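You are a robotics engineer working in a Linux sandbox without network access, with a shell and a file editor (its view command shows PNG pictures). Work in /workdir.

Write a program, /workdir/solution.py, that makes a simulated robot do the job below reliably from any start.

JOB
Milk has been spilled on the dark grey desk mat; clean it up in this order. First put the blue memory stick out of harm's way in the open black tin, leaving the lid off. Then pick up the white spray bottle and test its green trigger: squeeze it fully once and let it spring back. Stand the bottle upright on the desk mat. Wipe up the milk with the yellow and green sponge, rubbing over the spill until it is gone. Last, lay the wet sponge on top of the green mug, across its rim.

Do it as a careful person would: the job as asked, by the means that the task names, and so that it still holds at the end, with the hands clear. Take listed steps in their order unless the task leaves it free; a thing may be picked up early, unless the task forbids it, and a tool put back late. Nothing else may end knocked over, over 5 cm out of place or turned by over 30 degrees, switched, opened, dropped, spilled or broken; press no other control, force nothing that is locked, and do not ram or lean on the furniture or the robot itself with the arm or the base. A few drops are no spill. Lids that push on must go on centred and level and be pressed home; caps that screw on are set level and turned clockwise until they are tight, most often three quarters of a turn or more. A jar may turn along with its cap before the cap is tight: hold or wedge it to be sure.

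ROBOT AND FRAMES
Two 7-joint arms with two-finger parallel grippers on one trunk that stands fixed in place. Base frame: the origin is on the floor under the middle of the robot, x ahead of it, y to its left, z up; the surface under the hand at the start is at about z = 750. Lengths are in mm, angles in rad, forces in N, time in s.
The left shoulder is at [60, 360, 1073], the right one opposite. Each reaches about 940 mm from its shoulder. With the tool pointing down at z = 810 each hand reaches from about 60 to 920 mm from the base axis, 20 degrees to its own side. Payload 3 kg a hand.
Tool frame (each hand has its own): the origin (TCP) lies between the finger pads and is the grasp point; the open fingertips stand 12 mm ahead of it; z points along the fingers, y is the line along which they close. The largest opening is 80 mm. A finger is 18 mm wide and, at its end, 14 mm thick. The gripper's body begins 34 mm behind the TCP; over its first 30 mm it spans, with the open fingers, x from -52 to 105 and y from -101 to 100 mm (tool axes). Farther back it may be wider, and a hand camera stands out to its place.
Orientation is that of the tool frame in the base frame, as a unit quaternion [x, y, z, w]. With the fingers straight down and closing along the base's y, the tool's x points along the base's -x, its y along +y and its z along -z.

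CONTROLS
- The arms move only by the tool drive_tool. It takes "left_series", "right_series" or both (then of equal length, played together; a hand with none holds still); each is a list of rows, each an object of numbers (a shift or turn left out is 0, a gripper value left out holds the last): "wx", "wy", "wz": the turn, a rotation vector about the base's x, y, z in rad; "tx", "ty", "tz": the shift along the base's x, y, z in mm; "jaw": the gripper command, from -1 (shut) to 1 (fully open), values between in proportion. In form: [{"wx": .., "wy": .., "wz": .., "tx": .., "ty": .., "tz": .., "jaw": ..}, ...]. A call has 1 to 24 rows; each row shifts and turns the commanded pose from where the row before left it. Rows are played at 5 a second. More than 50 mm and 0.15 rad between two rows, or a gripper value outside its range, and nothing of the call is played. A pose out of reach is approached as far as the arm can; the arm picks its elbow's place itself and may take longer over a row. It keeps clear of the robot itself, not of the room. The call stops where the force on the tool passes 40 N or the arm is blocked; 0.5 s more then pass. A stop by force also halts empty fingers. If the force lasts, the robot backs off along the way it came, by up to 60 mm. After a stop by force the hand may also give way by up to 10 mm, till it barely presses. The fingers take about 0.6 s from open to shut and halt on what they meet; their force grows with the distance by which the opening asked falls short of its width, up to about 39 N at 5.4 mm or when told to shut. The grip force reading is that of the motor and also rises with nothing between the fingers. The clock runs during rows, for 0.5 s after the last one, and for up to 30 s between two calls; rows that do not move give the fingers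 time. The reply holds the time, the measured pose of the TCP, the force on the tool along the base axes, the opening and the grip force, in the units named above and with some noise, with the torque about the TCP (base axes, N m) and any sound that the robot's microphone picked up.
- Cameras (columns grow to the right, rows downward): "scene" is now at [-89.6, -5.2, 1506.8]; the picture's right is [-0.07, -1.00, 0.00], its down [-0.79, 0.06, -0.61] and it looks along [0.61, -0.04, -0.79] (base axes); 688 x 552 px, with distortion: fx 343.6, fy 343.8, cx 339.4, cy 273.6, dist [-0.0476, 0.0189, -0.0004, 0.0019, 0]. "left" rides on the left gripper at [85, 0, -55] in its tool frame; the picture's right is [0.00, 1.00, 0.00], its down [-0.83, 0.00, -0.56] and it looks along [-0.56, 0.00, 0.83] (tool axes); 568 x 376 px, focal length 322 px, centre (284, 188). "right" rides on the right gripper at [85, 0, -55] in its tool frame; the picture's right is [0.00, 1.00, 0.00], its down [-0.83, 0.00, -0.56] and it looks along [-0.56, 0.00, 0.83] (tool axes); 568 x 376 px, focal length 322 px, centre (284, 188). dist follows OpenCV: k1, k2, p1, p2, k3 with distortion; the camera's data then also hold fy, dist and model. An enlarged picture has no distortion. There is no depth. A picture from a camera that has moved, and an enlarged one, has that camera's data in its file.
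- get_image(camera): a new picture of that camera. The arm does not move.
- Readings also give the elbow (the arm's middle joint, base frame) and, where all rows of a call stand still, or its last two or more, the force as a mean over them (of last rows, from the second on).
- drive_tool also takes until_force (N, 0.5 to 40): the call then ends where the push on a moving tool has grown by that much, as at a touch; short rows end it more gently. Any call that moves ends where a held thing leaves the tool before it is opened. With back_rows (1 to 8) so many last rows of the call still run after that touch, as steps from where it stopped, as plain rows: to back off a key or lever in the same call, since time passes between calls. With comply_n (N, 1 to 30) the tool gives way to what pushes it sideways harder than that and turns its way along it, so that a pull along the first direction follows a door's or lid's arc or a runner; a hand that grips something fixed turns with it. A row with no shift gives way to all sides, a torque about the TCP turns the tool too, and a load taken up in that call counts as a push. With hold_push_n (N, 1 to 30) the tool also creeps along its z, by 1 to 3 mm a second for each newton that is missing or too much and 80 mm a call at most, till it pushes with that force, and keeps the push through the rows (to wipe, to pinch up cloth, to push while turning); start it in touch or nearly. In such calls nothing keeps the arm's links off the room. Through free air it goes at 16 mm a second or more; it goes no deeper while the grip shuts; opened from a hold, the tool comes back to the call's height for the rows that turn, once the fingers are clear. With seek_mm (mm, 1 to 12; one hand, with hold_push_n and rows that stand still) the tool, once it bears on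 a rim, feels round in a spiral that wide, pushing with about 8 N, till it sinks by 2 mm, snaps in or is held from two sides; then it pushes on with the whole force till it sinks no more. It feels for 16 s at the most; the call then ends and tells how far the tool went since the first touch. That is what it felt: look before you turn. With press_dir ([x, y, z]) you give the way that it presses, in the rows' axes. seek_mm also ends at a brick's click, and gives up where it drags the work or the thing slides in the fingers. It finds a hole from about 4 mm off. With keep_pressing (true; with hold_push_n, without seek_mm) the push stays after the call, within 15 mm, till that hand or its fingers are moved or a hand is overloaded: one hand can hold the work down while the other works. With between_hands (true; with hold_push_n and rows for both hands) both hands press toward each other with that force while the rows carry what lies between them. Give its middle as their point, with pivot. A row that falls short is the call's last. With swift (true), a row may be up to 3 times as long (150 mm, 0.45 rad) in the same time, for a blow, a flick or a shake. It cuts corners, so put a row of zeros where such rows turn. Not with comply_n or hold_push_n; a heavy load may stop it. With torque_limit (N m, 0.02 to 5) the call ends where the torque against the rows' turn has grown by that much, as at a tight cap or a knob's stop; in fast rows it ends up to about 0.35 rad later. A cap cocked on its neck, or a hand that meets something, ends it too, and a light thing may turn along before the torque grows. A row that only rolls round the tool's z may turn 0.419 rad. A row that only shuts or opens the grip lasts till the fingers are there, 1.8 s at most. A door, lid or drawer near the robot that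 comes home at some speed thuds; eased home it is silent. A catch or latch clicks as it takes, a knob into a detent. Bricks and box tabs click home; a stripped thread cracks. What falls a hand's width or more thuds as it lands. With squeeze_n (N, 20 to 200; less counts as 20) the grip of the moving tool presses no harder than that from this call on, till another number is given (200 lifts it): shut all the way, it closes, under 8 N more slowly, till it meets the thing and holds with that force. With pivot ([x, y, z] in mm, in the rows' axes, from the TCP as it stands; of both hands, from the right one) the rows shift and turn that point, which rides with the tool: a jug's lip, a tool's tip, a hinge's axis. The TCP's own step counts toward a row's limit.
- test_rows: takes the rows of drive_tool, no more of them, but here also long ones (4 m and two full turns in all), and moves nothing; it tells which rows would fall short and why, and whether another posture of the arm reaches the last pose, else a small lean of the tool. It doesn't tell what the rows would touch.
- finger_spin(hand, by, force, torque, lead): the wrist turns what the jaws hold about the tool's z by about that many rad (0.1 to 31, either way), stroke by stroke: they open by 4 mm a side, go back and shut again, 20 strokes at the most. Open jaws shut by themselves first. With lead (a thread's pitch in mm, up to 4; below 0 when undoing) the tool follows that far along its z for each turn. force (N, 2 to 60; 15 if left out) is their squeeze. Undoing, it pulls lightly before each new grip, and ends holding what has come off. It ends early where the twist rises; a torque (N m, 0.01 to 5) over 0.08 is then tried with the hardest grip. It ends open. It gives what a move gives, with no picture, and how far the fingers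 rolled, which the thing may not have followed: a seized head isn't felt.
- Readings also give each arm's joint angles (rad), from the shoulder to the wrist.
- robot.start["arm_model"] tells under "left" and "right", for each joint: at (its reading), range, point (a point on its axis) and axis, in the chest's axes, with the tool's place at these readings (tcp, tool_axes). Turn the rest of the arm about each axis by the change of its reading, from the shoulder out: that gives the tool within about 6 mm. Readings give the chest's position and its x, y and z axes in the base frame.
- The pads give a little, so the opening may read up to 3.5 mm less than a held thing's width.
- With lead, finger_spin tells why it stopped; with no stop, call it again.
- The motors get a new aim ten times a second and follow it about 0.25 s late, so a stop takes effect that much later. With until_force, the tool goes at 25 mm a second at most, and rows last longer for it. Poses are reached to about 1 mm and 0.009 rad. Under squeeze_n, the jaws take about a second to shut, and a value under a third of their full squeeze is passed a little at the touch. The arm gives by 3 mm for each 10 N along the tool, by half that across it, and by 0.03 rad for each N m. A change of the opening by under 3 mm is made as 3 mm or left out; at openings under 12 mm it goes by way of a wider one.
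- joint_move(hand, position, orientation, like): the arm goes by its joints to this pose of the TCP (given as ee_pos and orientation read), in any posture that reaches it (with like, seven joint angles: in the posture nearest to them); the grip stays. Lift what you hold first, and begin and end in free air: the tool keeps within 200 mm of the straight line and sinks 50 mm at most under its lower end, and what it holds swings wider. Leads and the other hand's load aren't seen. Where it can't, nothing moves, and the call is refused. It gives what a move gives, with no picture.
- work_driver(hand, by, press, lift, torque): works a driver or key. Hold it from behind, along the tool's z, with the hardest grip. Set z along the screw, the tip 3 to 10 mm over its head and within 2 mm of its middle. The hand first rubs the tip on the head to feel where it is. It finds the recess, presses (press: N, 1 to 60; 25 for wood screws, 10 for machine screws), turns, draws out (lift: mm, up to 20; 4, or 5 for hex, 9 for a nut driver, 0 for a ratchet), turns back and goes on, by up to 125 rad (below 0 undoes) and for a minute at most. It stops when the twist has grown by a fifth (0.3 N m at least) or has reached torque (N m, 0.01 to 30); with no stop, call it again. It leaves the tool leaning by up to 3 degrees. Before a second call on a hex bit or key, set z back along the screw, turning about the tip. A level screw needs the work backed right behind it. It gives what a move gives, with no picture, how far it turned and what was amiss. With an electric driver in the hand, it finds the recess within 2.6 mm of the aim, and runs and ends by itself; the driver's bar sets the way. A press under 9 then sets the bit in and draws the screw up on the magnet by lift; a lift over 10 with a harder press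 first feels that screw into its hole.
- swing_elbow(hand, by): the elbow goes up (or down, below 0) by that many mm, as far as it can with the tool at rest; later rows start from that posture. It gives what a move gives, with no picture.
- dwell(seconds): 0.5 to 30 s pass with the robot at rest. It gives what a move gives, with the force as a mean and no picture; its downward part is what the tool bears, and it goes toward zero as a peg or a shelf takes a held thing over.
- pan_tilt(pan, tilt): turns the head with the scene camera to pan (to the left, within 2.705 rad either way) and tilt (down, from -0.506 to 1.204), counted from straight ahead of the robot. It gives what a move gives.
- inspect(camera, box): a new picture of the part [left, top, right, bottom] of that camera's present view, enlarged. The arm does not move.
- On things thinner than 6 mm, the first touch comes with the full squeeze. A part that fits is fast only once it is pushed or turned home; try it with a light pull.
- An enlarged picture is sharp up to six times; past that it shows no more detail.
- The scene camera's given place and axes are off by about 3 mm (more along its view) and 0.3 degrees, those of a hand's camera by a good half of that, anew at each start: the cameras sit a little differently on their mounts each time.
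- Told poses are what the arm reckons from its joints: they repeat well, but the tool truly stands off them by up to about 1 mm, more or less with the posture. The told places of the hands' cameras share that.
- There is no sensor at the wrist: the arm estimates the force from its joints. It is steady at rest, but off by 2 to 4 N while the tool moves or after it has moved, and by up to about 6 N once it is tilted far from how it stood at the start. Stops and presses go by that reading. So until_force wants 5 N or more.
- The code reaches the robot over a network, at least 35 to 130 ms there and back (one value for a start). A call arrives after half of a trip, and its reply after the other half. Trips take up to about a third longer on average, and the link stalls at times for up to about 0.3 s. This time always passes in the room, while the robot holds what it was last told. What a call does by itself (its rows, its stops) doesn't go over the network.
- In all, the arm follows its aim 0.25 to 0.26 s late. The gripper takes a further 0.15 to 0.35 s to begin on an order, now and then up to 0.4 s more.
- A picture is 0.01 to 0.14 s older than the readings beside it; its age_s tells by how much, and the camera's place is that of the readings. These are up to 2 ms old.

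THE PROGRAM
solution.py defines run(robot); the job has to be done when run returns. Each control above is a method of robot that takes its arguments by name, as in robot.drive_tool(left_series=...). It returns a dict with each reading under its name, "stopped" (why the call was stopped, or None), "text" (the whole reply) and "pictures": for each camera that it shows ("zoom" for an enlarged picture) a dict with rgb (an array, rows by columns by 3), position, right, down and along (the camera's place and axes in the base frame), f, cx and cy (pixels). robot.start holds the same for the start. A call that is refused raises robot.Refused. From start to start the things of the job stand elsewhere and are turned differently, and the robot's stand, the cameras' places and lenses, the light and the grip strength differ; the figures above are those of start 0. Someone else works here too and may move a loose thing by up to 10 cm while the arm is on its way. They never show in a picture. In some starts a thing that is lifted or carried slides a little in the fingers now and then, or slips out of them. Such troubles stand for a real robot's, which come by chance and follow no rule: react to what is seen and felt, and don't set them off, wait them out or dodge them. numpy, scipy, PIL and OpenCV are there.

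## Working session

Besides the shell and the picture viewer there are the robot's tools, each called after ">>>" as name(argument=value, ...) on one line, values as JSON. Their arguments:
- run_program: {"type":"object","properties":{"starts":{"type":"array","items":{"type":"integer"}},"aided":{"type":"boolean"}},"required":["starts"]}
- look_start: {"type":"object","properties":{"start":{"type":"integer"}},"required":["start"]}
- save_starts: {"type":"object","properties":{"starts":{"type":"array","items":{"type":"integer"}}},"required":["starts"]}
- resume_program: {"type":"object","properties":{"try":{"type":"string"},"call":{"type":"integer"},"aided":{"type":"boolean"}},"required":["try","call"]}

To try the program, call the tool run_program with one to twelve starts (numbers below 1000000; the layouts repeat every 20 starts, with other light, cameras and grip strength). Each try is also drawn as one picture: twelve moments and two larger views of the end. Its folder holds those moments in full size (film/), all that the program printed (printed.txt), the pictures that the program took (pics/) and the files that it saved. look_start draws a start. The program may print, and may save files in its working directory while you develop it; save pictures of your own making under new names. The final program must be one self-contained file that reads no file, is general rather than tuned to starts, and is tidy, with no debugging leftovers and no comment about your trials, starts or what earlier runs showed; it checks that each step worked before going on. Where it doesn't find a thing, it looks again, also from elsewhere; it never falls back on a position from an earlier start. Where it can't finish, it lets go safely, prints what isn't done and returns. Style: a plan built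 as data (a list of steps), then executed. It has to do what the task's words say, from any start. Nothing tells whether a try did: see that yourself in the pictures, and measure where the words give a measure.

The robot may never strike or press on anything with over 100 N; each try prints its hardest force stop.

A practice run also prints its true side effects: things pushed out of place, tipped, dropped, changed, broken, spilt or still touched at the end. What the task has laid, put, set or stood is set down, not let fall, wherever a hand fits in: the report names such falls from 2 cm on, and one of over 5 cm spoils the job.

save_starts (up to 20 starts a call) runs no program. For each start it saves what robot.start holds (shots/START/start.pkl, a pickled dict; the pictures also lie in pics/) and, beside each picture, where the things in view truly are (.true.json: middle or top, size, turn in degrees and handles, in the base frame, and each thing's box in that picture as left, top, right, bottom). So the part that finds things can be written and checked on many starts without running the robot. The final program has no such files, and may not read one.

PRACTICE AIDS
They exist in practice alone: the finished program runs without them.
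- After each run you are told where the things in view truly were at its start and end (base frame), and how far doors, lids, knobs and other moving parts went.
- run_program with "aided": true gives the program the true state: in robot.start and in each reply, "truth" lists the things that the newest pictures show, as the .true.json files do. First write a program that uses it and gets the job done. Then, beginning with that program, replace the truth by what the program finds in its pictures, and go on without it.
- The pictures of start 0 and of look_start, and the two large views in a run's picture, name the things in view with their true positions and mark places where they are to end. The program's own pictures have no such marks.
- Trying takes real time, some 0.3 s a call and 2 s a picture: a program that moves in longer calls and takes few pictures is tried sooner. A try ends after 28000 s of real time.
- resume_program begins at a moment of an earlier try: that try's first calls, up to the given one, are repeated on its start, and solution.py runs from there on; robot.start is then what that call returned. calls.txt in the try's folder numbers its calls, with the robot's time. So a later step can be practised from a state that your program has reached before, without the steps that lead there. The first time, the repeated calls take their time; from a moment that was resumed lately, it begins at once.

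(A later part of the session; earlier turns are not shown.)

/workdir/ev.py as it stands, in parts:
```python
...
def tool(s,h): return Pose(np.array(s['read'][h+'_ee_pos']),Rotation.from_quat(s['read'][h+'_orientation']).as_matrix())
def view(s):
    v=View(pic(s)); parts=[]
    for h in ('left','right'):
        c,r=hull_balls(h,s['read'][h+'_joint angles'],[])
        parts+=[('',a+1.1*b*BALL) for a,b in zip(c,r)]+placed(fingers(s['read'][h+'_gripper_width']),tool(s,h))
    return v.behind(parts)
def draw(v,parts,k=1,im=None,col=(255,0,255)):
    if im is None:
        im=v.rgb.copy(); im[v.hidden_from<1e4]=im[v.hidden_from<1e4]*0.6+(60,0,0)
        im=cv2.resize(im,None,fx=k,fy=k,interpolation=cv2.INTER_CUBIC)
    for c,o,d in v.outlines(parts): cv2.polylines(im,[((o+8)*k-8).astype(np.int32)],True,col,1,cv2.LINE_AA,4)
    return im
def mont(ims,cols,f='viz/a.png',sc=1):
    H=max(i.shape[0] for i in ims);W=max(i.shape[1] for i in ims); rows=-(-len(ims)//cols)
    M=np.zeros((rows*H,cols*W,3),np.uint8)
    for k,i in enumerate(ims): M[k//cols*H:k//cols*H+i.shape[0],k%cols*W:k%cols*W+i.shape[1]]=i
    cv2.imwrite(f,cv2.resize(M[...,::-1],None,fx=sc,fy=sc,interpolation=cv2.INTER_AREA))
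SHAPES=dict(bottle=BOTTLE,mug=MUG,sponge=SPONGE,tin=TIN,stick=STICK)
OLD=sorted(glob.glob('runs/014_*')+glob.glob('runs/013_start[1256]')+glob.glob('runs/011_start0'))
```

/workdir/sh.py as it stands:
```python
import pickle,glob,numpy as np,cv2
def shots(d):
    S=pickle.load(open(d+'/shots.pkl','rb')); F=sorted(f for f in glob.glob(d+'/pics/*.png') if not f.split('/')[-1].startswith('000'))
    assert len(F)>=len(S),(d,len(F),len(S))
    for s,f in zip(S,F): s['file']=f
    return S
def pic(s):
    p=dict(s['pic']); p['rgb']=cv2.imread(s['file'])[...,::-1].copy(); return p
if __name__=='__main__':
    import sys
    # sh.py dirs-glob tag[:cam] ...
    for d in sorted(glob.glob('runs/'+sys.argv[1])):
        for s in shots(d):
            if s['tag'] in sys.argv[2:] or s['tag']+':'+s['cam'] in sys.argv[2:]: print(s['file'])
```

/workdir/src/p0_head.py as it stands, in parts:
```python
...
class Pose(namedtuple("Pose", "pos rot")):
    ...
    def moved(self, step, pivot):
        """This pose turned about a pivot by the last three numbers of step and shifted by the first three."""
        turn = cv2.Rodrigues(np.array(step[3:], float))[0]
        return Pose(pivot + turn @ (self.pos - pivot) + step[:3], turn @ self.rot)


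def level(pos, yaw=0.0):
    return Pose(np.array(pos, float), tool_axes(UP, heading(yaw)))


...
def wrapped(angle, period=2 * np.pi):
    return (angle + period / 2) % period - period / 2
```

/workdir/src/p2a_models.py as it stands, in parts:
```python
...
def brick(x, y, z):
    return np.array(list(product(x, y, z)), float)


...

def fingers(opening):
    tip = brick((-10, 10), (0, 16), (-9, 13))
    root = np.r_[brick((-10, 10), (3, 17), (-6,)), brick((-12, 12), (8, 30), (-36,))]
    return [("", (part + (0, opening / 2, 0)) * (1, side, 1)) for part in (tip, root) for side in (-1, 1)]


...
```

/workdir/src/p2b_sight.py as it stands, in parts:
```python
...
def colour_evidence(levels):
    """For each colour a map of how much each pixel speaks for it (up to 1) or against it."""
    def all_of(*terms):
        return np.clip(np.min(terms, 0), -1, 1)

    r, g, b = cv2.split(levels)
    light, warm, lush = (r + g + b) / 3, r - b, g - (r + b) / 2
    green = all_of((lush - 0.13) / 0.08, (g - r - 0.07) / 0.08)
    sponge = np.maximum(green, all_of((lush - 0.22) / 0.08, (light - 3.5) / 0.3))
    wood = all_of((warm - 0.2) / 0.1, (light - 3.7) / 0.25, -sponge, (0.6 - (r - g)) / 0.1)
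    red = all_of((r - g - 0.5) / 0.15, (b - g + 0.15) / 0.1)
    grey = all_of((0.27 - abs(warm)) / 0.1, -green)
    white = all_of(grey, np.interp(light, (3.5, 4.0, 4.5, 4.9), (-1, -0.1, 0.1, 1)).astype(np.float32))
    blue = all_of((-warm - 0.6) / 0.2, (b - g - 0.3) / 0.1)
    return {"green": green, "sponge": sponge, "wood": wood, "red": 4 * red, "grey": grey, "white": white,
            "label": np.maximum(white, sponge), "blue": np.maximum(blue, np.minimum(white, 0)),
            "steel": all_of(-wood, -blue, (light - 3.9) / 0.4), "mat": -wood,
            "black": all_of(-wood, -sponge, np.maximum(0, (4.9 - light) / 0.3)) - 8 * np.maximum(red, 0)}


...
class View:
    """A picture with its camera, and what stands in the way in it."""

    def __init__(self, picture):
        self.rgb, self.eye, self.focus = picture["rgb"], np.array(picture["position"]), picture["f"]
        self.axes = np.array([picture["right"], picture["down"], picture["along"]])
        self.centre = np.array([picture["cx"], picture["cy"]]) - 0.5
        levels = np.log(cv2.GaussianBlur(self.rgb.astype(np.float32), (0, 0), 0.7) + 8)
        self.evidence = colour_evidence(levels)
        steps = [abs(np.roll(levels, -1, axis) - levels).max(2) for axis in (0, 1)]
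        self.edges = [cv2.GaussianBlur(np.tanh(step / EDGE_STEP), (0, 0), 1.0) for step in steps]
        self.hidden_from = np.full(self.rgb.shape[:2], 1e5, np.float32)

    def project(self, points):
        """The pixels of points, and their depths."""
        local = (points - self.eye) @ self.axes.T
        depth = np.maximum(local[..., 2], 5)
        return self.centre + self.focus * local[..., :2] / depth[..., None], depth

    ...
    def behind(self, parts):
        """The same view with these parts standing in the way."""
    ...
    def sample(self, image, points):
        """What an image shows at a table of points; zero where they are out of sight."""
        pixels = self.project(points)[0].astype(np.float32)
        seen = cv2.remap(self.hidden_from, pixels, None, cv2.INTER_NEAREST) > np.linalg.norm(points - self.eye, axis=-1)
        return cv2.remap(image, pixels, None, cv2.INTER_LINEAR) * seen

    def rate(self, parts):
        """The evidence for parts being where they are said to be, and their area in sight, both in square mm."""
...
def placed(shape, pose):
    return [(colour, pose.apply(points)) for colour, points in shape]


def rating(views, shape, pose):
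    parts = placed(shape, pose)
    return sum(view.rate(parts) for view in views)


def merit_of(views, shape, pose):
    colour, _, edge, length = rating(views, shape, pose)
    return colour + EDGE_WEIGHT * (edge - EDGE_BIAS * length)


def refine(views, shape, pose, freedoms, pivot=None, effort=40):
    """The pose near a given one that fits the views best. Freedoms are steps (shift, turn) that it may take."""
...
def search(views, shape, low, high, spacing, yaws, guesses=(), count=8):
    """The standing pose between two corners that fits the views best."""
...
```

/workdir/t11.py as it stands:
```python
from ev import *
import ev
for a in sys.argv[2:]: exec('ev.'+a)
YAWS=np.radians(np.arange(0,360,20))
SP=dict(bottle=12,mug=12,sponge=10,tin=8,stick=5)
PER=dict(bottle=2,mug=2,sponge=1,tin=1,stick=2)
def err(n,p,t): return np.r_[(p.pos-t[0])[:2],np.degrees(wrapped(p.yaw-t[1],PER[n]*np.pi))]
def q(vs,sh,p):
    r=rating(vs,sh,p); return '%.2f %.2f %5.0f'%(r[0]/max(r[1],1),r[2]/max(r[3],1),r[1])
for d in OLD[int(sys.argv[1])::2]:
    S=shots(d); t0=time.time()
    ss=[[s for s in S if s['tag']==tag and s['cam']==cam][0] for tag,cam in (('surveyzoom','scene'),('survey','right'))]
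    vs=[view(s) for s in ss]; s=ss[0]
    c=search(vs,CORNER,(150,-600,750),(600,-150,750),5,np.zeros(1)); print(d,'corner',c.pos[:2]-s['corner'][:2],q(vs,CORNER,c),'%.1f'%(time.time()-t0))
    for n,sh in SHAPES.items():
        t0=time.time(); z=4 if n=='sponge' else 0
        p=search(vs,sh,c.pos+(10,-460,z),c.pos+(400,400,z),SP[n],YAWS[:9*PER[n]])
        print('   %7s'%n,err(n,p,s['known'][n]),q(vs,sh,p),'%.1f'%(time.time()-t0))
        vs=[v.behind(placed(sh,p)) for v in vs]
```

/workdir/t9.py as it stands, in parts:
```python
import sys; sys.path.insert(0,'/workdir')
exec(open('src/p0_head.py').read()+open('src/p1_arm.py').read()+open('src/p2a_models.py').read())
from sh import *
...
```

```bash
cd /workdir && python - <<'EOF'
s=open('src/p2b_sight.py').read()
s=s.replace('''    blue = all_of((-warm - 0.6) / 0.2, (b - g - 0.3) / 0.1)
''','''    blue = all_of((-warm - 0.6) / 0.2, (b - g - 0.3) / 0.1, (b - g - 0.7 * (g - r)) / 0.1)
    blue = cv2.morphologyEx(blue, cv2.MORPH_CLOSE, np.ones((11, 11)))
''').replace('''"blue": np.maximum(blue, np.minimum(white, 0))''','''"blue": blue''')
s=s.replace('''    def __init__(self, picture):
''','''    def __init__(self, picture, trust=1.0):
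        self.trust = trust
''')
s=s.replace('''    colour, _, edge, length = rating(views, shape, pose)
''','''    parts = placed(shape, pose)
    colour, _, edge, length = sum(view.trust * view.rate(parts) for view in views)
''')
open('src/p2b_sight.py','w').write(s)
s=open('ev.py').read()
s=s.replace("v=View(pic(s));","v=View(pic(s),1 if s['cam']=='scene' else 2.5);")
s+='''
YAWS=np.radians(np.arange(0,360,20))
SP=dict(bottle=12,mug=12,sponge=10,tin=8,stick=5)
PER=dict(bottle=2,mug=2,sponge=1,tin=1,stick=2)
def err(n,p,t): return np.r_[(p.pos-t[0])[:2],np.degrees(wrapped(p.yaw-t[1],PER[n]*np.pi))]
def q(vs,sh,p):
    r=rating(vs,sh,p); return '%.2f %.2f %5.0f'%(r[0]/max(r[1],1),r[2]/max(r[3],1),r[1])
def get(S,tag,cam='right'):
    return ([s for s in S if s['tag']==tag and s['cam']==cam] or [None])[0]
'''
open('ev.py','w').write(s)
EOF
cat > t12.py <<'EOF'
from ev import *
import ev
for a in sys.argv[2:]: exec('ev.'+a)
for tag,n in [('hover_stick','stick'),('low_stick','stick'),('hover_tin','tin'),('in_tin','tin'),('in_tin','stick'),('hover_bottle','bottle'),('low_bottle','bottle'),('stood','bottle'),('hover_sponge','sponge'),('on_mug','sponge')][int(sys.argv[1])::2]:
    print(tag,n)
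    for d in OLD:
        S=shots(d); s=get(S,tag)
        if not s: continue
        v=view(s); t=s['known'][n]; sh=SHAPES[n]
        if tag=='hover_tin': v=v.behind(placed(STICK,level(*s['known']['stick'])))
        if tag=='in_tin' and n=='tin': v=v.behind(placed(STICK,level(s['known']['stick'][0]+(0,0,5),s['known']['stick'][1])))
        t0=time.time()
        p=search([v],sh,t[0]-(123,121,0),t[0]+(120,120,0),SP[n],YAWS[:9*PER[n]])
        print('  %8s'%d[-7:],err(n,p,t),q([v],sh,p),'%.1f'%(time.time()-t0))
EOF
export OMP_NUM_THREADS=1 OPENBLAS_NUM_THREADS=1; (python t12.py 0 > o0.txt & python t12.py 1 > o1.txt; wait); pr -m -t -w 130 o0.txt o1.txt | expand;  (python t11.py 0 > o0.txt & python t11.py 1 > o1.txt; wait); cat o0.txt o1.txt | grep -E "corner|stick" | cut -c1-70 | pr -2 -t -w 140 | expand
```

```text
hover_stick stick                                                low_stick stick
   _start0 [   0.8    0.9 -178.7] 0.79 0.85  1021 0.1               _start0 [  1.1   2.2 180. ] 0.79 0.86   911 0.1
   _start1 [ 1.  -0.7 -0.2] 0.66 0.84  1088 0.1                     _start1 [ 1.   0.3 -0.1] 0.62 0.82   934 0.1
   _start2 [0.3 0.7 0.4] 0.74 0.88  1093 0.1                        _start2 [ 1.7  6.6 -0.2] 0.70 0.71   913 0.2
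   _start5 [-0.3 -3.8  0.9] 0.57 0.78  1101 0.1                     _start5 [-0.4 -3.8  0.4] 0.41 0.69   960 0.1
   _start6 [0.1 1.4 1. ] 0.70 0.84  1081 0.1                        _start6 [0.3 3.  0.2] 0.63 0.78   919 0.1
   start10 [-1.   1.2  0.2] 0.74 0.86  1061 0.1                     start10 [-0.5  2.5 -0.1] 0.79 0.87   980 0.2
   start13 [-0.5  1.5  0.6] 0.75 0.80  1061 0.1                     start13 [-0.4  2.2 -0.3] 0.73 0.76   980 0.2
   _start3 [-1.2 -2.4  0.2] 0.69 0.81  1072 0.1                     _start3 [-0.6  1.8 -0.3] 0.63 0.67   980 0.1
   _start4 [0.8 1.7 0.3] 0.64 0.81  1059 0.1                        _start4 [0.4 1.1 0.1] 0.61 0.75   984 0.1
   _start7 [ 0.3 -1.8  0.1] 0.51 0.78  1062 0.2                     _start7 [-0.2 -1.7 -0. ] 0.52 0.68   990 0.2
   _start9 [1.6 0.9 0.2] 0.65 0.78  1056 0.2                        _start9 [1.4 0.7 0.3] 0.63 0.70   983 0.3
hover_tin tin                                                    in_tin tin
   _start0 [ 0.1  0.3 -0.2] 0.64 0.91  8520 0.2                     _start0 [-0.2  0.7 -0. ] 0.61 0.91  8520 0.3
   _start1 [ 0.5 -1.2  0.3] 0.92 0.88  6049 0.2                     start10 [0.3 1.9 0. ] 0.97 0.89  7812 0.3
   _start2 [ 0.4  0.9 -0. ] 0.88 0.90  7779 0.2                     start13 [-0.1  0.5 -0.2] 0.93 0.82  9100 0.3
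   _start5 [ 0.9 -2.6 -0.5] 0.77 0.77  8270 0.2                     _start3 [ 1.2 -1.5 -0. ] 0.85 0.83  7569 0.2
   _start6 [-0.3  0.2  0.2] 0.68 0.80  7346 0.2                     _start4 [ 1.8 -1.4  0.8] 0.83 0.74  7459 0.2
   start10 [-0.3  1.9 -0.2] 0.97 0.86  8131 0.2                     _start7 [ 0.9 -1.6 -0.1] 0.67 0.70  7754 0.2
   start13 [ 0.2  0.3 -0.4] 0.93 0.83  9097 0.2                     _start9 [-73.7 -80.1 -85.1] 0.69 0.42  6819 0.2
   _start3 [ 1.  -1.4 -0.2] 0.80 0.85  5514 0.2                  hover_bottle bottle
   _start4 [ 1.6 -0.8  0.7] 0.85 0.79  5403 0.1                     _start0 [0.3 1.1 0.1] 0.72 0.68  5740 0.3
   _start7 [ 1.1 -1.4 -0. ] 0.70 0.72  8030 0.2                     start10 [-0.7  3.1  1.1] 0.94 0.61  5674 0.3
   _start9 [-0.8 -7.2 -0.2] 0.83 0.71  6523 0.2                     start13 [-0.5  1.6 -0.1] 0.88 0.71  5692 0.4
in_tin stick                                                        _start3 [ 1.7 -1.2 -0.2] 0.69 0.65  6686 0.4
   _start0 [ -96.9   42.9 -149.9] 0.00 0.00     0 0.1               _start4 [ 6.4 54.2 -2.6] 0.45 0.38  7725 0.4
   start10 [ 0.1  0.9 -0.5] 0.92 0.95  1076 0.2                     _start7 [-0.  -1.9 -0.5] 0.75 0.65  5676 0.4
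   start13 [-83.2 -15.3 159. ] -0.27 0.59   380 0.2                 _start9 [ 2.6 -1.3 -0.3] 0.87 0.66  6765 0.4
   _start3 [ 1.3 -1.2  0.5] 0.95 0.95  1022 0.2                  stood bottle
   _start4 [ 0.5 -0.6  0.4] 0.98 0.95  1016 0.2                     _start0 [-0.1 -1.2  0.2] 0.89 0.73  5707 0.4
   _start7 [ 0.9 -1.1 -0.7] 0.88 0.89  1067 0.3                     start10 [-2.3  2.   0.1] 0.94 0.70  5614 0.5
   _start9 [-0.  -1.8 -0.1] 0.78 0.94  1112 0.2                     start13 [-0.2  0.9  0.1] 0.96 0.77  5663 0.3
low_bottle bottle                                                   _start3 [ 2.7 -1.  -0.4] 0.97 0.80  6763 0.3
   _start0 [-170.6   69.6   88. ] 0.41 0.46  8950 0.5               _start4 [-2.7  0.9  0.2] 0.91 0.79  6788 0.3
   start10 [154.5 -81.3 100. ] 0.31 0.46  8825 0.7                  _start7 [-2.9 -1.  -0. ] 0.96 0.81  5699 0.3
   start13 [ -67.4 -148.5  -85.3] 0.83 0.36  8629 0.5               _start9 [-1.4  1.8 -0.5] 0.78 0.77  6609 0.3
   _start3 [-126.1   72.2   97.3] 0.31 0.34  8507 0.3            on_mug sponge
   _start4 [ 0.6  2.5 -0.3] 0.28 0.60  7409 0.3                     _start0 [ 5.7 -3.5  0.4] 0.98 0.67  6312 0.1
   _start7 [ 97.4 125.7  86.2] 0.35 0.43  8581 0.3                  start10 [ 3.7 -0.8  0.2] 0.99 0.61  6306 0.1
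   _start9 [137.2  -5.1  85.1] 0.66 0.28  8450 0.4                  start13 [ 4.1  2.1 -0.3] 0.98 0.62  6280 0.1
hover_sponge sponge                                                 _start3 [ 1.4 -0.3  0.2] 0.97 0.61  6324 0.1
   _start0 [ 1.1 -5.3 -0. ] 0.99 0.66  6305 0.1                     _start4 [ 7.3  0.2 -1.2] 0.96 0.65  6280 0.1
   start10 [ 3.2 -2.2 -0.5] 0.99 0.63  6339 0.1                     _start7 [-3.6 -1.  -0.2] 0.96 0.60  6370 0.1
   start13 [ 1.4 -0.2  0. ] 0.99 0.59  6392 0.1                     _start9 [ 1.4  0.2 -0.2] 0.98 0.59  6356 0.1
   _start3 [ 3.4  0.9 -1.2] 0.96 0.63  6360 0.1                  
   _start4 [2.3 1.4 0.5] 0.99 0.59  6355 0.1                     
   _start7 [ 0.4 -2.1  0.2] 0.98 0.70  6410 0.1                  
   _start9 [ 2.6  0.8 -0.4] 0.99 0.65  6376 0.1                  
runs/011_start0 corner [-2.5 -3.3] 0.77 0.47 33376 0.4                     stick [ 3.4 -2.7  3.9] 0.09 0.80  1292 0.9
     stick [   5.3   -1.7 -177.9] 0.10 0.74  2138 0.8                 runs/013_start1 corner [-1.5  0.3] 0.73 0.50 33034 0.3
runs/013_start2 corner [-3.6 -2.1] 0.63 0.44 29770 0.6                     stick [ 4.1 -3.3  5. ] -0.01 0.80  1463 0.7
     stick [ 1.5 -1.1  2.8] 0.11 0.78  1225 0.9                       runs/013_start5 corner [-5.  -8.3] 0.74 0.51 31853 0.6
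runs/013_start6 corner [-0.1 -3. ] 0.68 0.45 27367 0.5                     stick [ 0.9 -5.1  6.7] -0.06 0.78  2155 0.7
     stick [ 1.4 -1.1  2.7] 0.20 0.80  1303 0.9                       runs/014_start10 corner [-3.3 -2.5] 0.72 0.48 32071 0.6
runs/014_start13 corner [-1.5 -4.1] 0.79 0.46 32217 0.5                    stick [ 1.7 -0.5  5.7] 0.05 0.76  2150 0.7
     stick [3.4 0.7 7. ] -0.04 0.78  1891 1.0                         runs/014_start3 corner [-0.4 -3.5] 0.91 0.54 29426 0.6
runs/014_start4 corner [ 2.2 -2.8] 0.83 0.44 31489 0.6                     stick [ 2.4 -0.2  9.2] -0.03 0.82  1736 0.9
     stick [ 6.  -2.   4.5] -0.10 0.80  1128 0.9                      runs/014_start7 corner [-2.6 -7.4] 0.82 0.49 29119 0.6
runs/014_start9 corner [ 1.8 -5.8] 0.88 0.53 33795 0.5                     stick [-1.9 -4.4  5.6] -0.01 0.80  2144 0.9
```

```bash
cd /workdir && cat > t13.py <<'EOF'
from ev import *
ims=[]
g=lambda e:((np.clip(e,-1,1)+1)*127).astype(np.uint8)
for d,tag,cam,n in [('013_start2','low_stick','right','stick'),('013_start5','low_stick','right','stick'),('011_start0','hover_stick','right','stick'),('014_start7','hover_stick','right','stick'),('014_start4','survey','right','stick'),('014_start4','surveyzoom','scene','stick'),('013_start5','survey','right','stick'),('013_start5','surveyzoom','scene','stick'),('011_start0','in_tin','right','stick'),('014_start9','in_tin','right','tin')]:
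    s=get(shots('runs/'+d),tag,cam); v=view(s); P=placed(SHAPES[n],level(*s['known'][n]))
    c,dep=v.project(s['known'][n][0]); r=int(v.focus*(40 if n=='stick' else 90)/dep); k=190/r
    im=draw(v,P,k); e=v.evidence
    E=np.dstack([g(e['steel' if n=='stick' else 'wood']),g(v.edges[0]+v.edges[1]-1),g(e['blue' if n=='stick' else 'black'])]); E=draw(v,P,k,cv2.resize(E,None,fx=k,fy=k))
    for a in (im,E): ims.append(cv2.getRectSubPix(a,(380,380),tuple(c*k)))
mont(ims,4,sc=0.85)
EOF
python t13.py
```

```text
(no output)
```

View /workdir/viz/a.png

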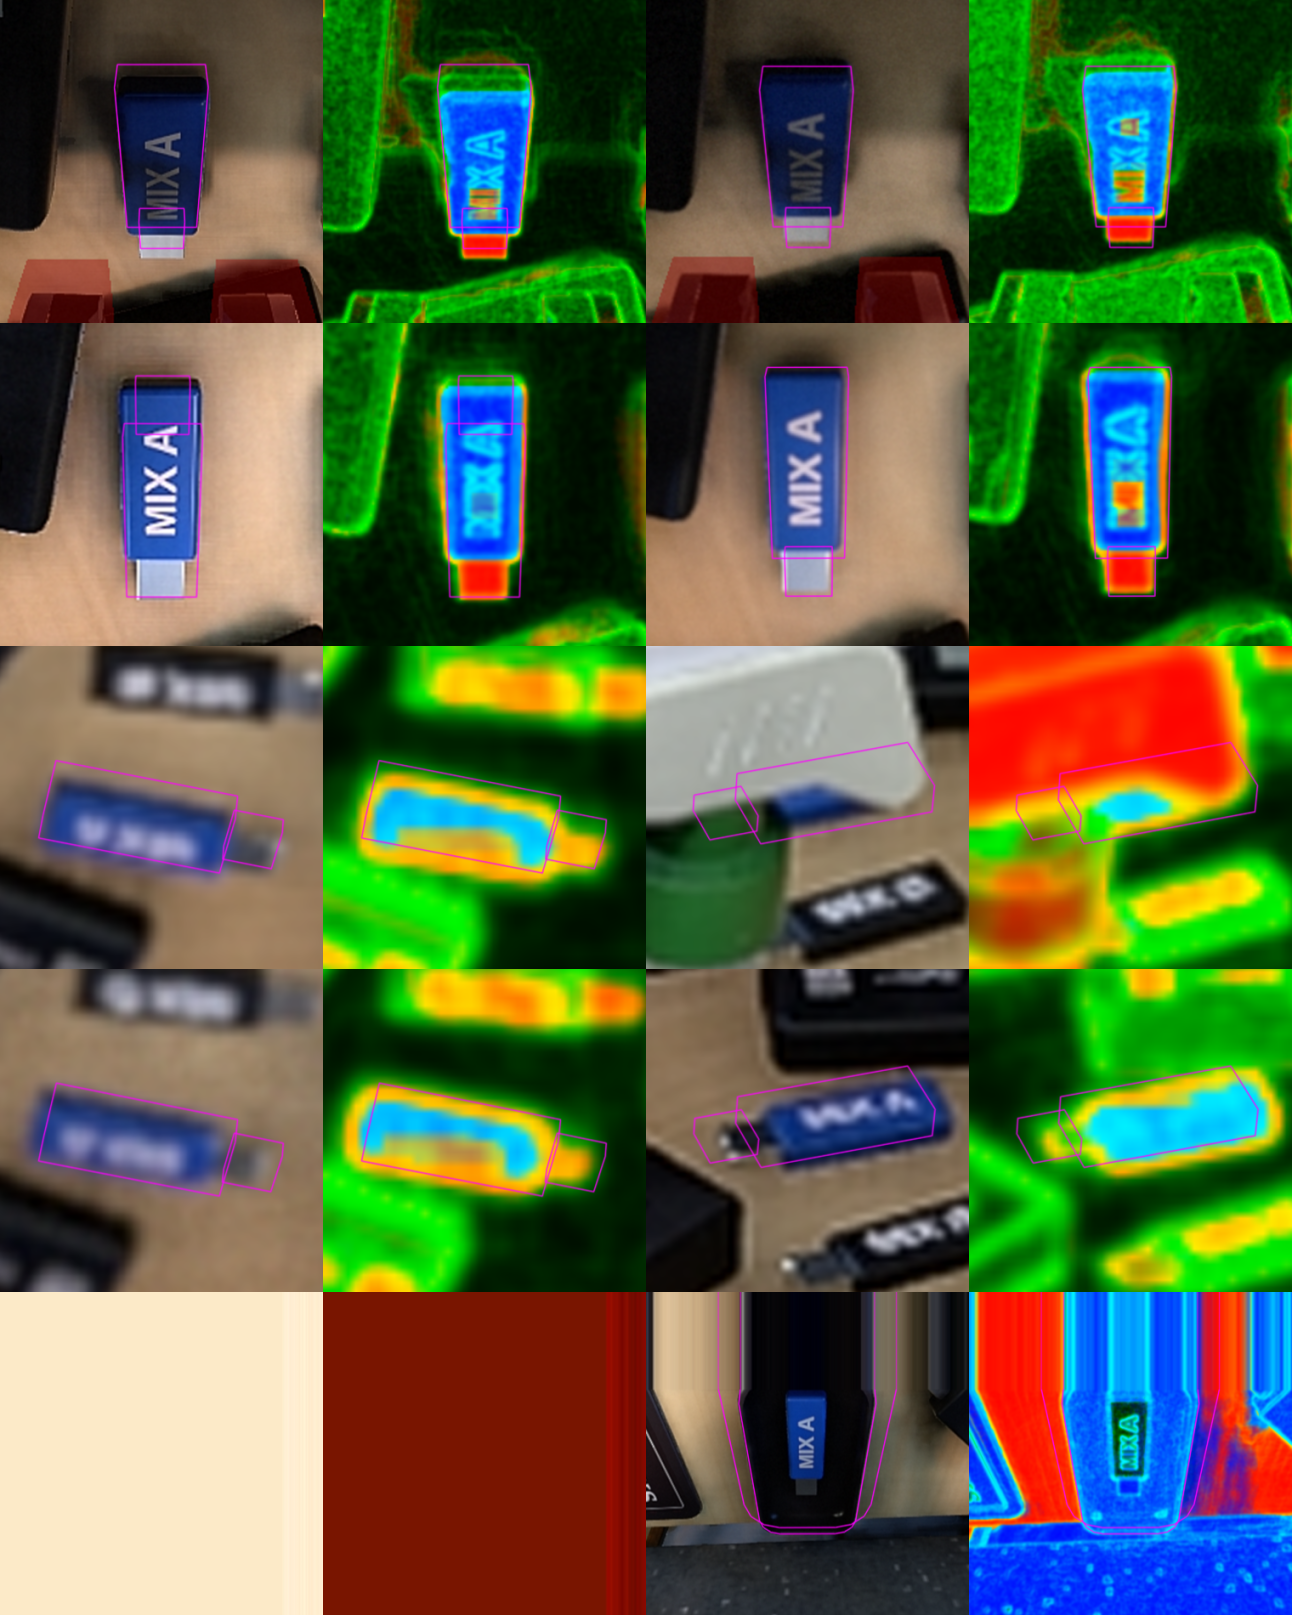

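```bash
cd /workdir && cat > t14.py <<'EOF'
from ev import *
ims=[]
for d,tag in [('013_start2','survey'),('013_start5','survey'),('013_start2','hover_stick'),('013_start5','hover_stick'),('014_start7','stood'),('014_start10','in_tin'),('014_start10','hover_sponge'),('014_start3','survey2')]:
    s=get(shots('runs/'+d),tag); v=View(pic(s)); w=s['read']['right_gripper_width']
    P=placed([('',brick((-9,9),(w/2*sd,(w/2+14)*sd),(-8,12))) for sd in (-1,1)],tool(s,'right'))
    v.rgb=(255*(v.rgb/255)**0.55).astype(np.uint8)
    im=draw(v,P,3); ims.append(im[3*250:,3*30:3*540] if w>50 else im[3*250:,3*30:3*540]); print(w)
mont(ims,1,sc=0.6)
EOF
python t14.py
```

```text
80.0
79.9
24.8
24.8
60.1
22.1
79.9
79.9
```

View /workdir/viz/a.png

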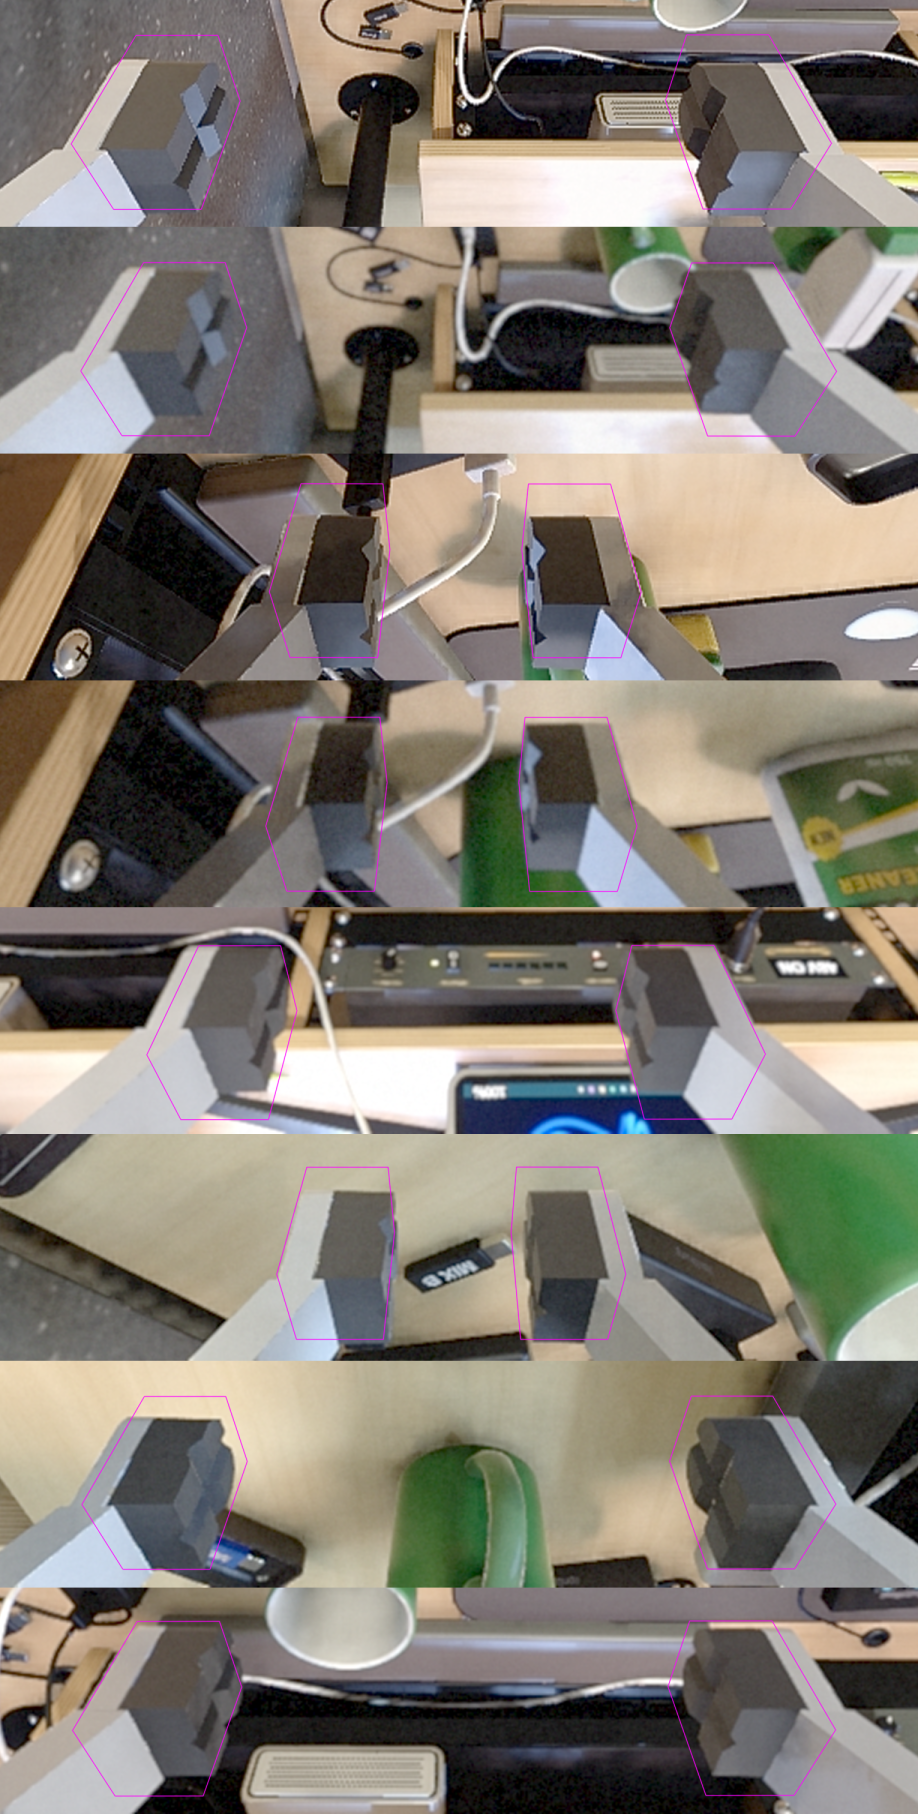

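```bash
cd /workdir && python - <<'EOF'
s=open('src/p2b_sight.py').read()
s=s.replace('''    green = all_of((lush - 0.13) / 0.08, (g - r - 0.07) / 0.08)
    sponge = np.maximum(green, all_of((lush - 0.22) / 0.08, (light - 3.5) / 0.3))
''','''    green = all_of((lush - 0.13) / 0.08, (g - r - 0.07) / 0.08, (g - b) / 0.08)
    sponge = np.maximum(green, all_of((lush - 0.22) / 0.08, (light - 3.5) / 0.3, (g - b - 0.3) / 0.1))
''')
s=s.replace('''    blue = all_of((-warm - 0.6) / 0.2, (b - g - 0.3) / 0.1, (b - g - 0.7 * (g - r)) / 0.1)
    blue = cv2.morphologyEx(blue, cv2.MORPH_CLOSE, np.ones((11, 11)))
''','''    blue = all_of((-warm - 0.6) / 0.2, (b - g - 0.3) / 0.1, (b - g - 0.5 * (g - r)) / 0.1)
    blue = np.minimum(cv2.dilate(blue, np.ones((15, 15))), np.maximum(cv2.morphologyEx(blue, cv2.MORPH_CLOSE, np.ones((15, 15))), all_of((b - g - 0.1) / 0.1)))
    dark = all_of((cv2.GaussianBlur(light, (0, 0), 10) - light) / 0.2)
''')
s=s.replace('"mat": -wood,','"mat": -wood, "dark": dark, "light": -dark,')
open('src/p2b_sight.py','w').write(s)
s=open('src/p2a_models.py').read()
s=s.replace('''def fingers(opening):''','''def fingertips(opening):
    """The sides of the fingertips that face the hand camera: the dark pad and its light backing."""
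    return [(colour, (brick((9,), across, (-8.5, 8.5)) + (0, opening / 2, 0)) * (1, side, 1))
            for colour, across in (("dark", (0.5, 9.6)), ("light", (9.6, 13.8))) for side in (-1, 1)]


def fingers(opening):''')
open('src/p2a_models.py','w').write(s)
EOF
cat > t15.py <<'EOF'
from ev import *
ims=[]
def calib(s):
    v=View(pic(s)); T=tool(s,'right'); sh=fingertips(s['read']['right_gripper_width'])
    ray=T.pos+T.rot@(9,0,0)-v.eye; ray/=np.linalg.norm(ray)
    F=np.c_[np.array([T.rot[:,1],np.cross(ray,T.rot[:,1]),ray]),np.zeros((3,3))]
    G=[T.moved(a*F[0]+b*F[1],T.pos) for a in (-2,0,2) for b in (-4,-2,0,2,4)]
    G=sorted(G,key=lambda p:-merit_of([v],sh,p))[:3]
    p=max((refine([v],sh,g,F if s['read']['right_gripper_width']>50 else F[:2]) for g in G),key=lambda p:merit_of([v],sh,p))
    return F[:,:3]@(p.pos-T.pos),v,placed(sh,p),p.pos-T.pos
for d in OLD:
    S=shots(d); out=[]
    for tag in ('survey','hover_stick','low_stick','hover_bottle','survey2','hover_sponge'):
        s=get(S,tag)
        if s:
            c,v,P,sft=calib(s); out.append(c)
            if tag in('survey','hover_stick') and len(ims)<12:
                v.rgb=(255*(v.rgb/255)**0.55).astype(np.uint8); ims.append(draw(v,P,2)[2*250:,2*30:2*540])
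    print(d[-7:],*['%5.1f %4.1f %4.1f |'%tuple(c) for c in out])
mont(ims,2,sc=0.75)
EOF
python t15.py
```

```text
_start0  -1.9  0.2 -0.7 |  -0.6 -0.5  0.0 |  -0.7 -0.7 -0.0 |   0.1  1.9 -1.5 |  -1.7  0.3 -0.5 |  -1.0  2.4 -0.8 |
_start1  -2.3  0.7 -1.8 |  -0.9 -1.2 -0.0 |  -1.1  0.3 -0.0 |
_start2   0.1  0.4 -0.7 |  -0.3  0.9  0.0 |  -0.4  2.5  0.0 |
_start5  -1.3 -1.4 -0.5 |  -0.1 -1.5  0.0 |   0.3 -1.1 -0.0 |
_start6   0.6 -1.7  1.4 |   0.2  1.3 -0.0 |   0.4  1.0 -0.0 |
start10   1.5  1.1 -2.4 |   1.4  0.4 -0.0 |   1.2  1.9 -0.0 |   1.1  1.0 -2.9 |   1.4 -0.6 -2.1 |  -1.6  1.0  1.1 |
start13   0.7 -0.0 -0.0 |   0.8  0.6 -0.0 |   0.7  1.1 -0.0 |  -0.5 -0.3  0.0 |   0.9 -1.9  0.8 |   0.6  0.7  1.0 |
_start3   1.5 -1.2 -0.6 |   0.6 -1.7  0.0 |   0.8 -0.7  0.0 |   0.1 -1.9 -0.7 |   1.3 -3.1  0.6 |   1.3 -1.8 -1.5 |
_start4  -0.5 -0.2  2.0 |  -0.2  1.2  0.0 |   0.3  1.1 -0.0 |  -0.0  0.9  2.7 |  -1.1  0.5  1.7 |  -0.2  1.3  3.1 |
_start7  -1.1 -4.1  1.8 |  -0.6 -1.3  0.0 |  -0.3 -1.5  0.0 |  -0.3 -3.6  2.4 |  -0.5 -3.7  1.3 |  -0.0 -1.6  1.4 |
_start9  -1.6  1.2  2.7 |  -1.0  0.9 -0.0 |  -1.1  1.0 -0.0 |  -1.1 -0.7  4.7 |  -2.2  1.4  1.5 |  -1.8  0.7  3.0 |
```

View /workdir/viz/a.png

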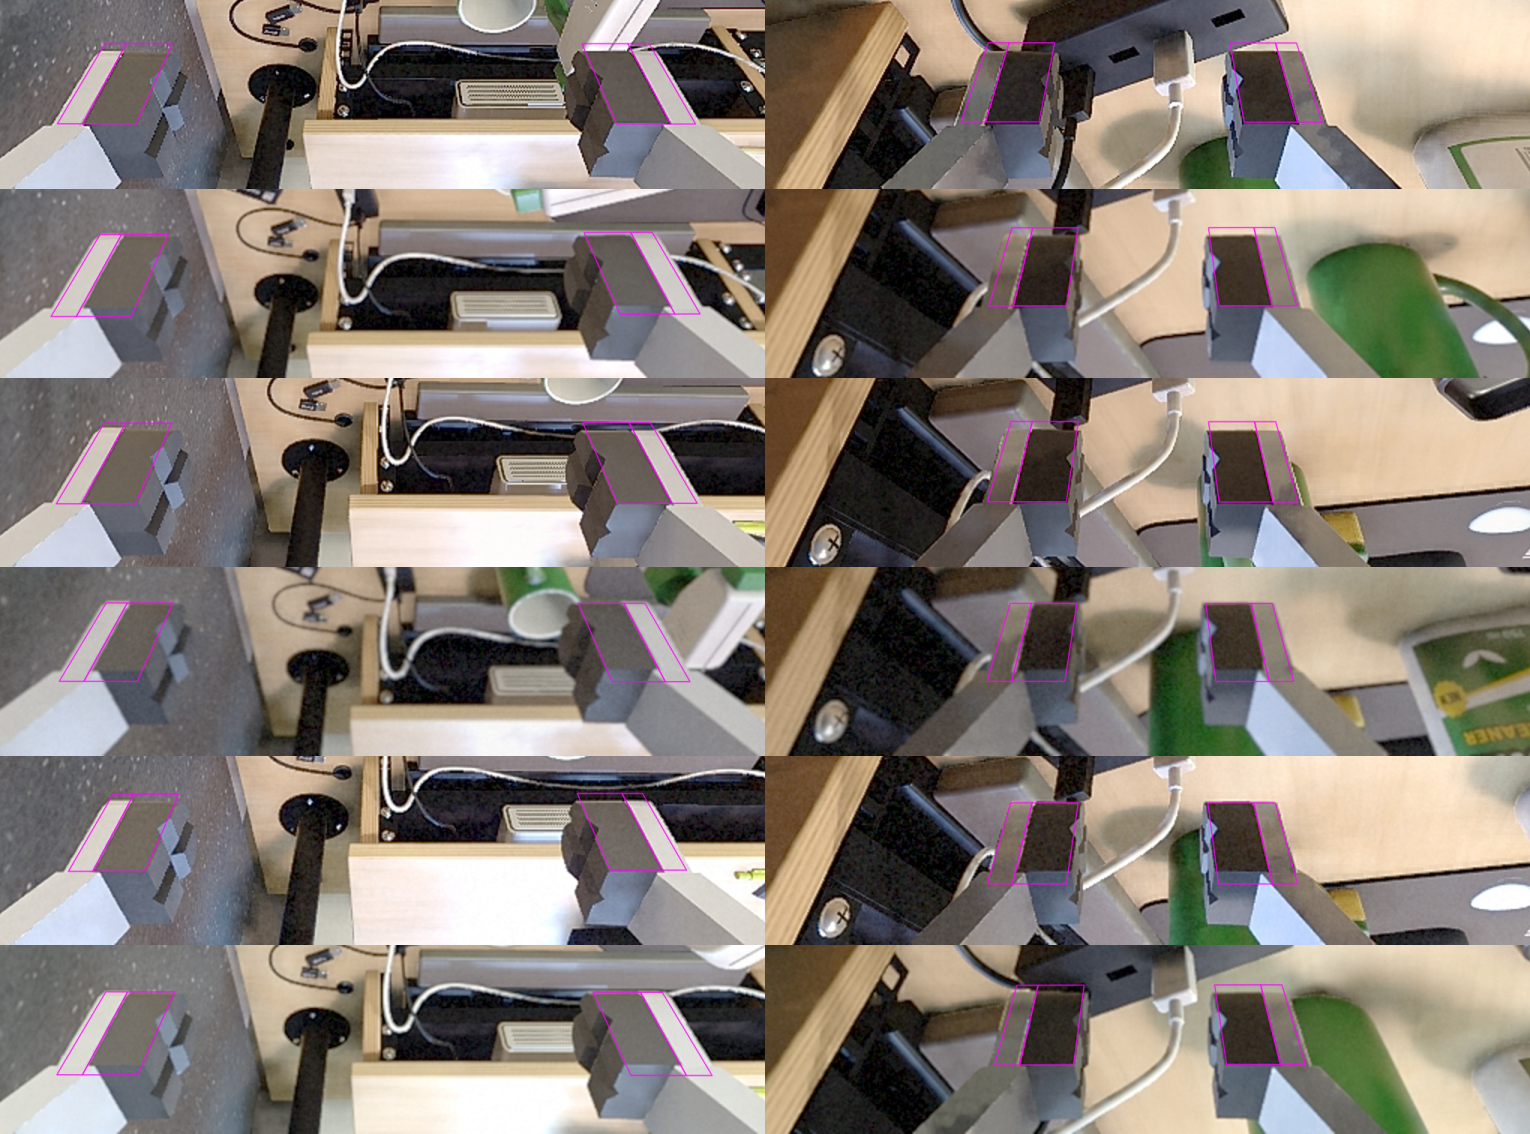

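```bash
cd /workdir && cat > t15.py <<'EOF'
from ev import *
def tips(w,h,a,b,c):
    return [(colour, (brick((9,), across, (-h, h)) + (0, w / 2, 0)) * (1, side, 1)) for colour, across in (("dark", (a, b)), ("light", (b, c))) for side in (-1, 1)]
V={}
for d in OLD:
    S=shots(d)
    V[d]=[(View(pic(s)),s) for s in (get(S,t) for t in ('survey','hover_stick','low_stick','hover_bottle','survey2','hover_sponge')) if s]
def calib(v,s,dims):
    T=tool(s,'right'); sh=tips(s['read']['right_gripper_width'],*dims)
    ray=T.pos+T.rot@(9,0,0)-v.eye; ray/=np.linalg.norm(ray)
    F=np.c_[np.array([T.rot[:,1],np.cross(ray,T.rot[:,1]),ray]),np.zeros((3,3))]
    G=[T.moved(a*F[0]+b*F[1],T.pos) for a in (-2,0,2) for b in (-4,-2,0,2,4)]
    G=sorted(G,key=lambda p:-merit_of([v],sh,p))[:2]
    p=max((refine([v],sh,g,F if s['read']['right_gripper_width']>50 else F[:2],effort=20) for g in G),key=lambda p:merit_of([v],sh,p))
    r=rating([v],sh,p)
    return np.r_[F[:,:3]@(p.pos-T.pos),r[2]/r[3]]
for dims in [(7,.5,9.6,13.8),(7.4,.5,9.6,13.8),(7.8,.5,9.6,13.8),(7.4,0,9.6,13.8),(7.4,1,9.6,13.8),(7.4,.5,9.2,13.8),(7.4,.5,10,14.2),(7.4,.5,9.6,14.3)]:
    R=[np.array([calib(v,s,dims) for v,s in V[d]]) for d in OLD]
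    A=np.vstack(R); print(dims,np.round(A.mean(0),3).tolist(),np.round(np.vstack([r-r.mean(0) for r in R]).std(0)[:2],2).tolist())
    if dims==(7.4,.5,9.6,13.8):
        for d,r in zip(OLD,R): print(d[-7:],*['%5.1f %4.1f %4.1f |'%tuple(c[:3]) for c in r])
EOF
python t15.py
```

```text
(7, 0.5, 9.6, 13.8) [-0.073, -0.551, 0.009, 0.646] [0.66, 0.67]
(7.4, 0.5, 9.6, 13.8) [-0.092, -0.517, -0.004, 0.652] [0.65, 0.4]
_start0  -2.0  1.1 -1.5 |  -0.7  0.5  0.0 |  -0.7  0.1 -0.0 |   0.2  1.2 -1.0 |  -1.7  1.3 -1.1 |  -0.9  1.8 -0.3 |
_start1  -2.2  0.1 -1.5 |  -0.9 -0.3 -0.0 |  -1.2  0.0 -0.0 |
_start2   0.1  1.1 -1.5 |  -0.2  2.0  0.0 |  -0.3  1.6  0.0 |
_start5  -1.4 -2.3 -0.2 |  -0.2 -2.4  0.0 |   0.3 -2.0 -0.0 |
_start6   0.8 -0.7  0.5 |   0.2  0.4 -0.0 |   0.5 -0.2 -0.0 |
start10   1.5  0.4 -2.0 |   1.4  1.2 -0.0 |   1.1  1.2 -0.0 |   1.2  0.1 -2.3 |   1.4  0.3 -2.4 |   0.4  0.3 -2.9 |
start13   0.7 -0.8  0.5 |   0.9 -0.3 -0.0 |   0.7 -0.1 -0.0 |  -0.3 -1.2  0.7 |   0.9 -0.9  0.3 |   0.7 -0.1  1.7 |
_start3   1.4 -2.3  0.0 |   0.5 -2.4  0.0 |   0.8 -1.7  0.0 |   0.0 -2.5 -0.5 |   1.3 -2.3  0.1 |   1.3 -3.0 -0.5 |
_start4  -0.5 -0.8  2.7 |  -0.6 -0.2  0.0 |   0.3  0.0 -0.0 |  -2.3  0.1 -1.7 |  -1.0 -0.5  2.1 |  -1.7  0.5  0.3 |
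_start7  -1.0 -3.4  0.9 |  -0.7 -2.4  0.0 |   0.1 -2.6 -0.0 |  -0.2 -2.6  1.3 |  -0.4 -2.7  0.8 |  -0.1 -2.4  1.9 |
_start9  -1.5  0.3  2.9 |  -0.8 -0.5 -0.0 |  -0.7 -0.2 -0.0 |   1.3 -0.0 -1.0 |   1.1  0.2 -0.0 |  -1.8 -0.0  3.4 |
(7.8, 0.5, 9.6, 13.8) [-0.143, -0.525, 0.173, 0.617] [0.74, 0.51]
(7.4, 0, 9.6, 13.8) [-0.253, -0.522, 0.318, 0.652] [0.6, 0.38]
(7.4, 1, 9.6, 13.8) [-0.09, -0.625, 0.109, 0.627] [0.75, 0.66]
(7.4, 0.5, 9.2, 13.8) [-0.217, -0.586, 0.136, 0.682] [0.68, 0.58]
(7.4, 0.5, 10, 14.2) [-0.049, -0.515, 0.396, 0.647] [0.71, 0.38]
(7.4, 0.5, 9.6, 14.3) [-0.048, -0.503, 0.313, 0.704] [0.59, 0.38]
```

```bash
cd /workdir && cat > t16.py <<'EOF'
from ev import *
ims=[]
for d in ['014_start3','014_start7','014_start9','014_start10','014_start4']:
    S=shots('runs/'+d)
    for s in [get(S,'surveyzoom','scene'),get(S,'survey2')]+[s for s in S if s['tag']=='milk' and s['cam']=='right']:
        v=view(s)
        x,y=np.meshgrid(np.arange(200,-20,-1.),np.arange(220,-20,-1.),indexing='ij')
        P=s['corner']+np.stack([x,y,0*x+754],-1)
        im=v.sample(v.rgb.astype(np.float32)[...,1].copy(),P)
        im=np.clip((np.log(im+8)-np.log(np.median(im[70:130,110:215])+8))*200+90,0,255).astype(np.uint8)
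        ims.append(np.dstack([im]*3))
mont(ims,6,sc=1.1)
EOF
python t16.py
```

```text
(no output)
```

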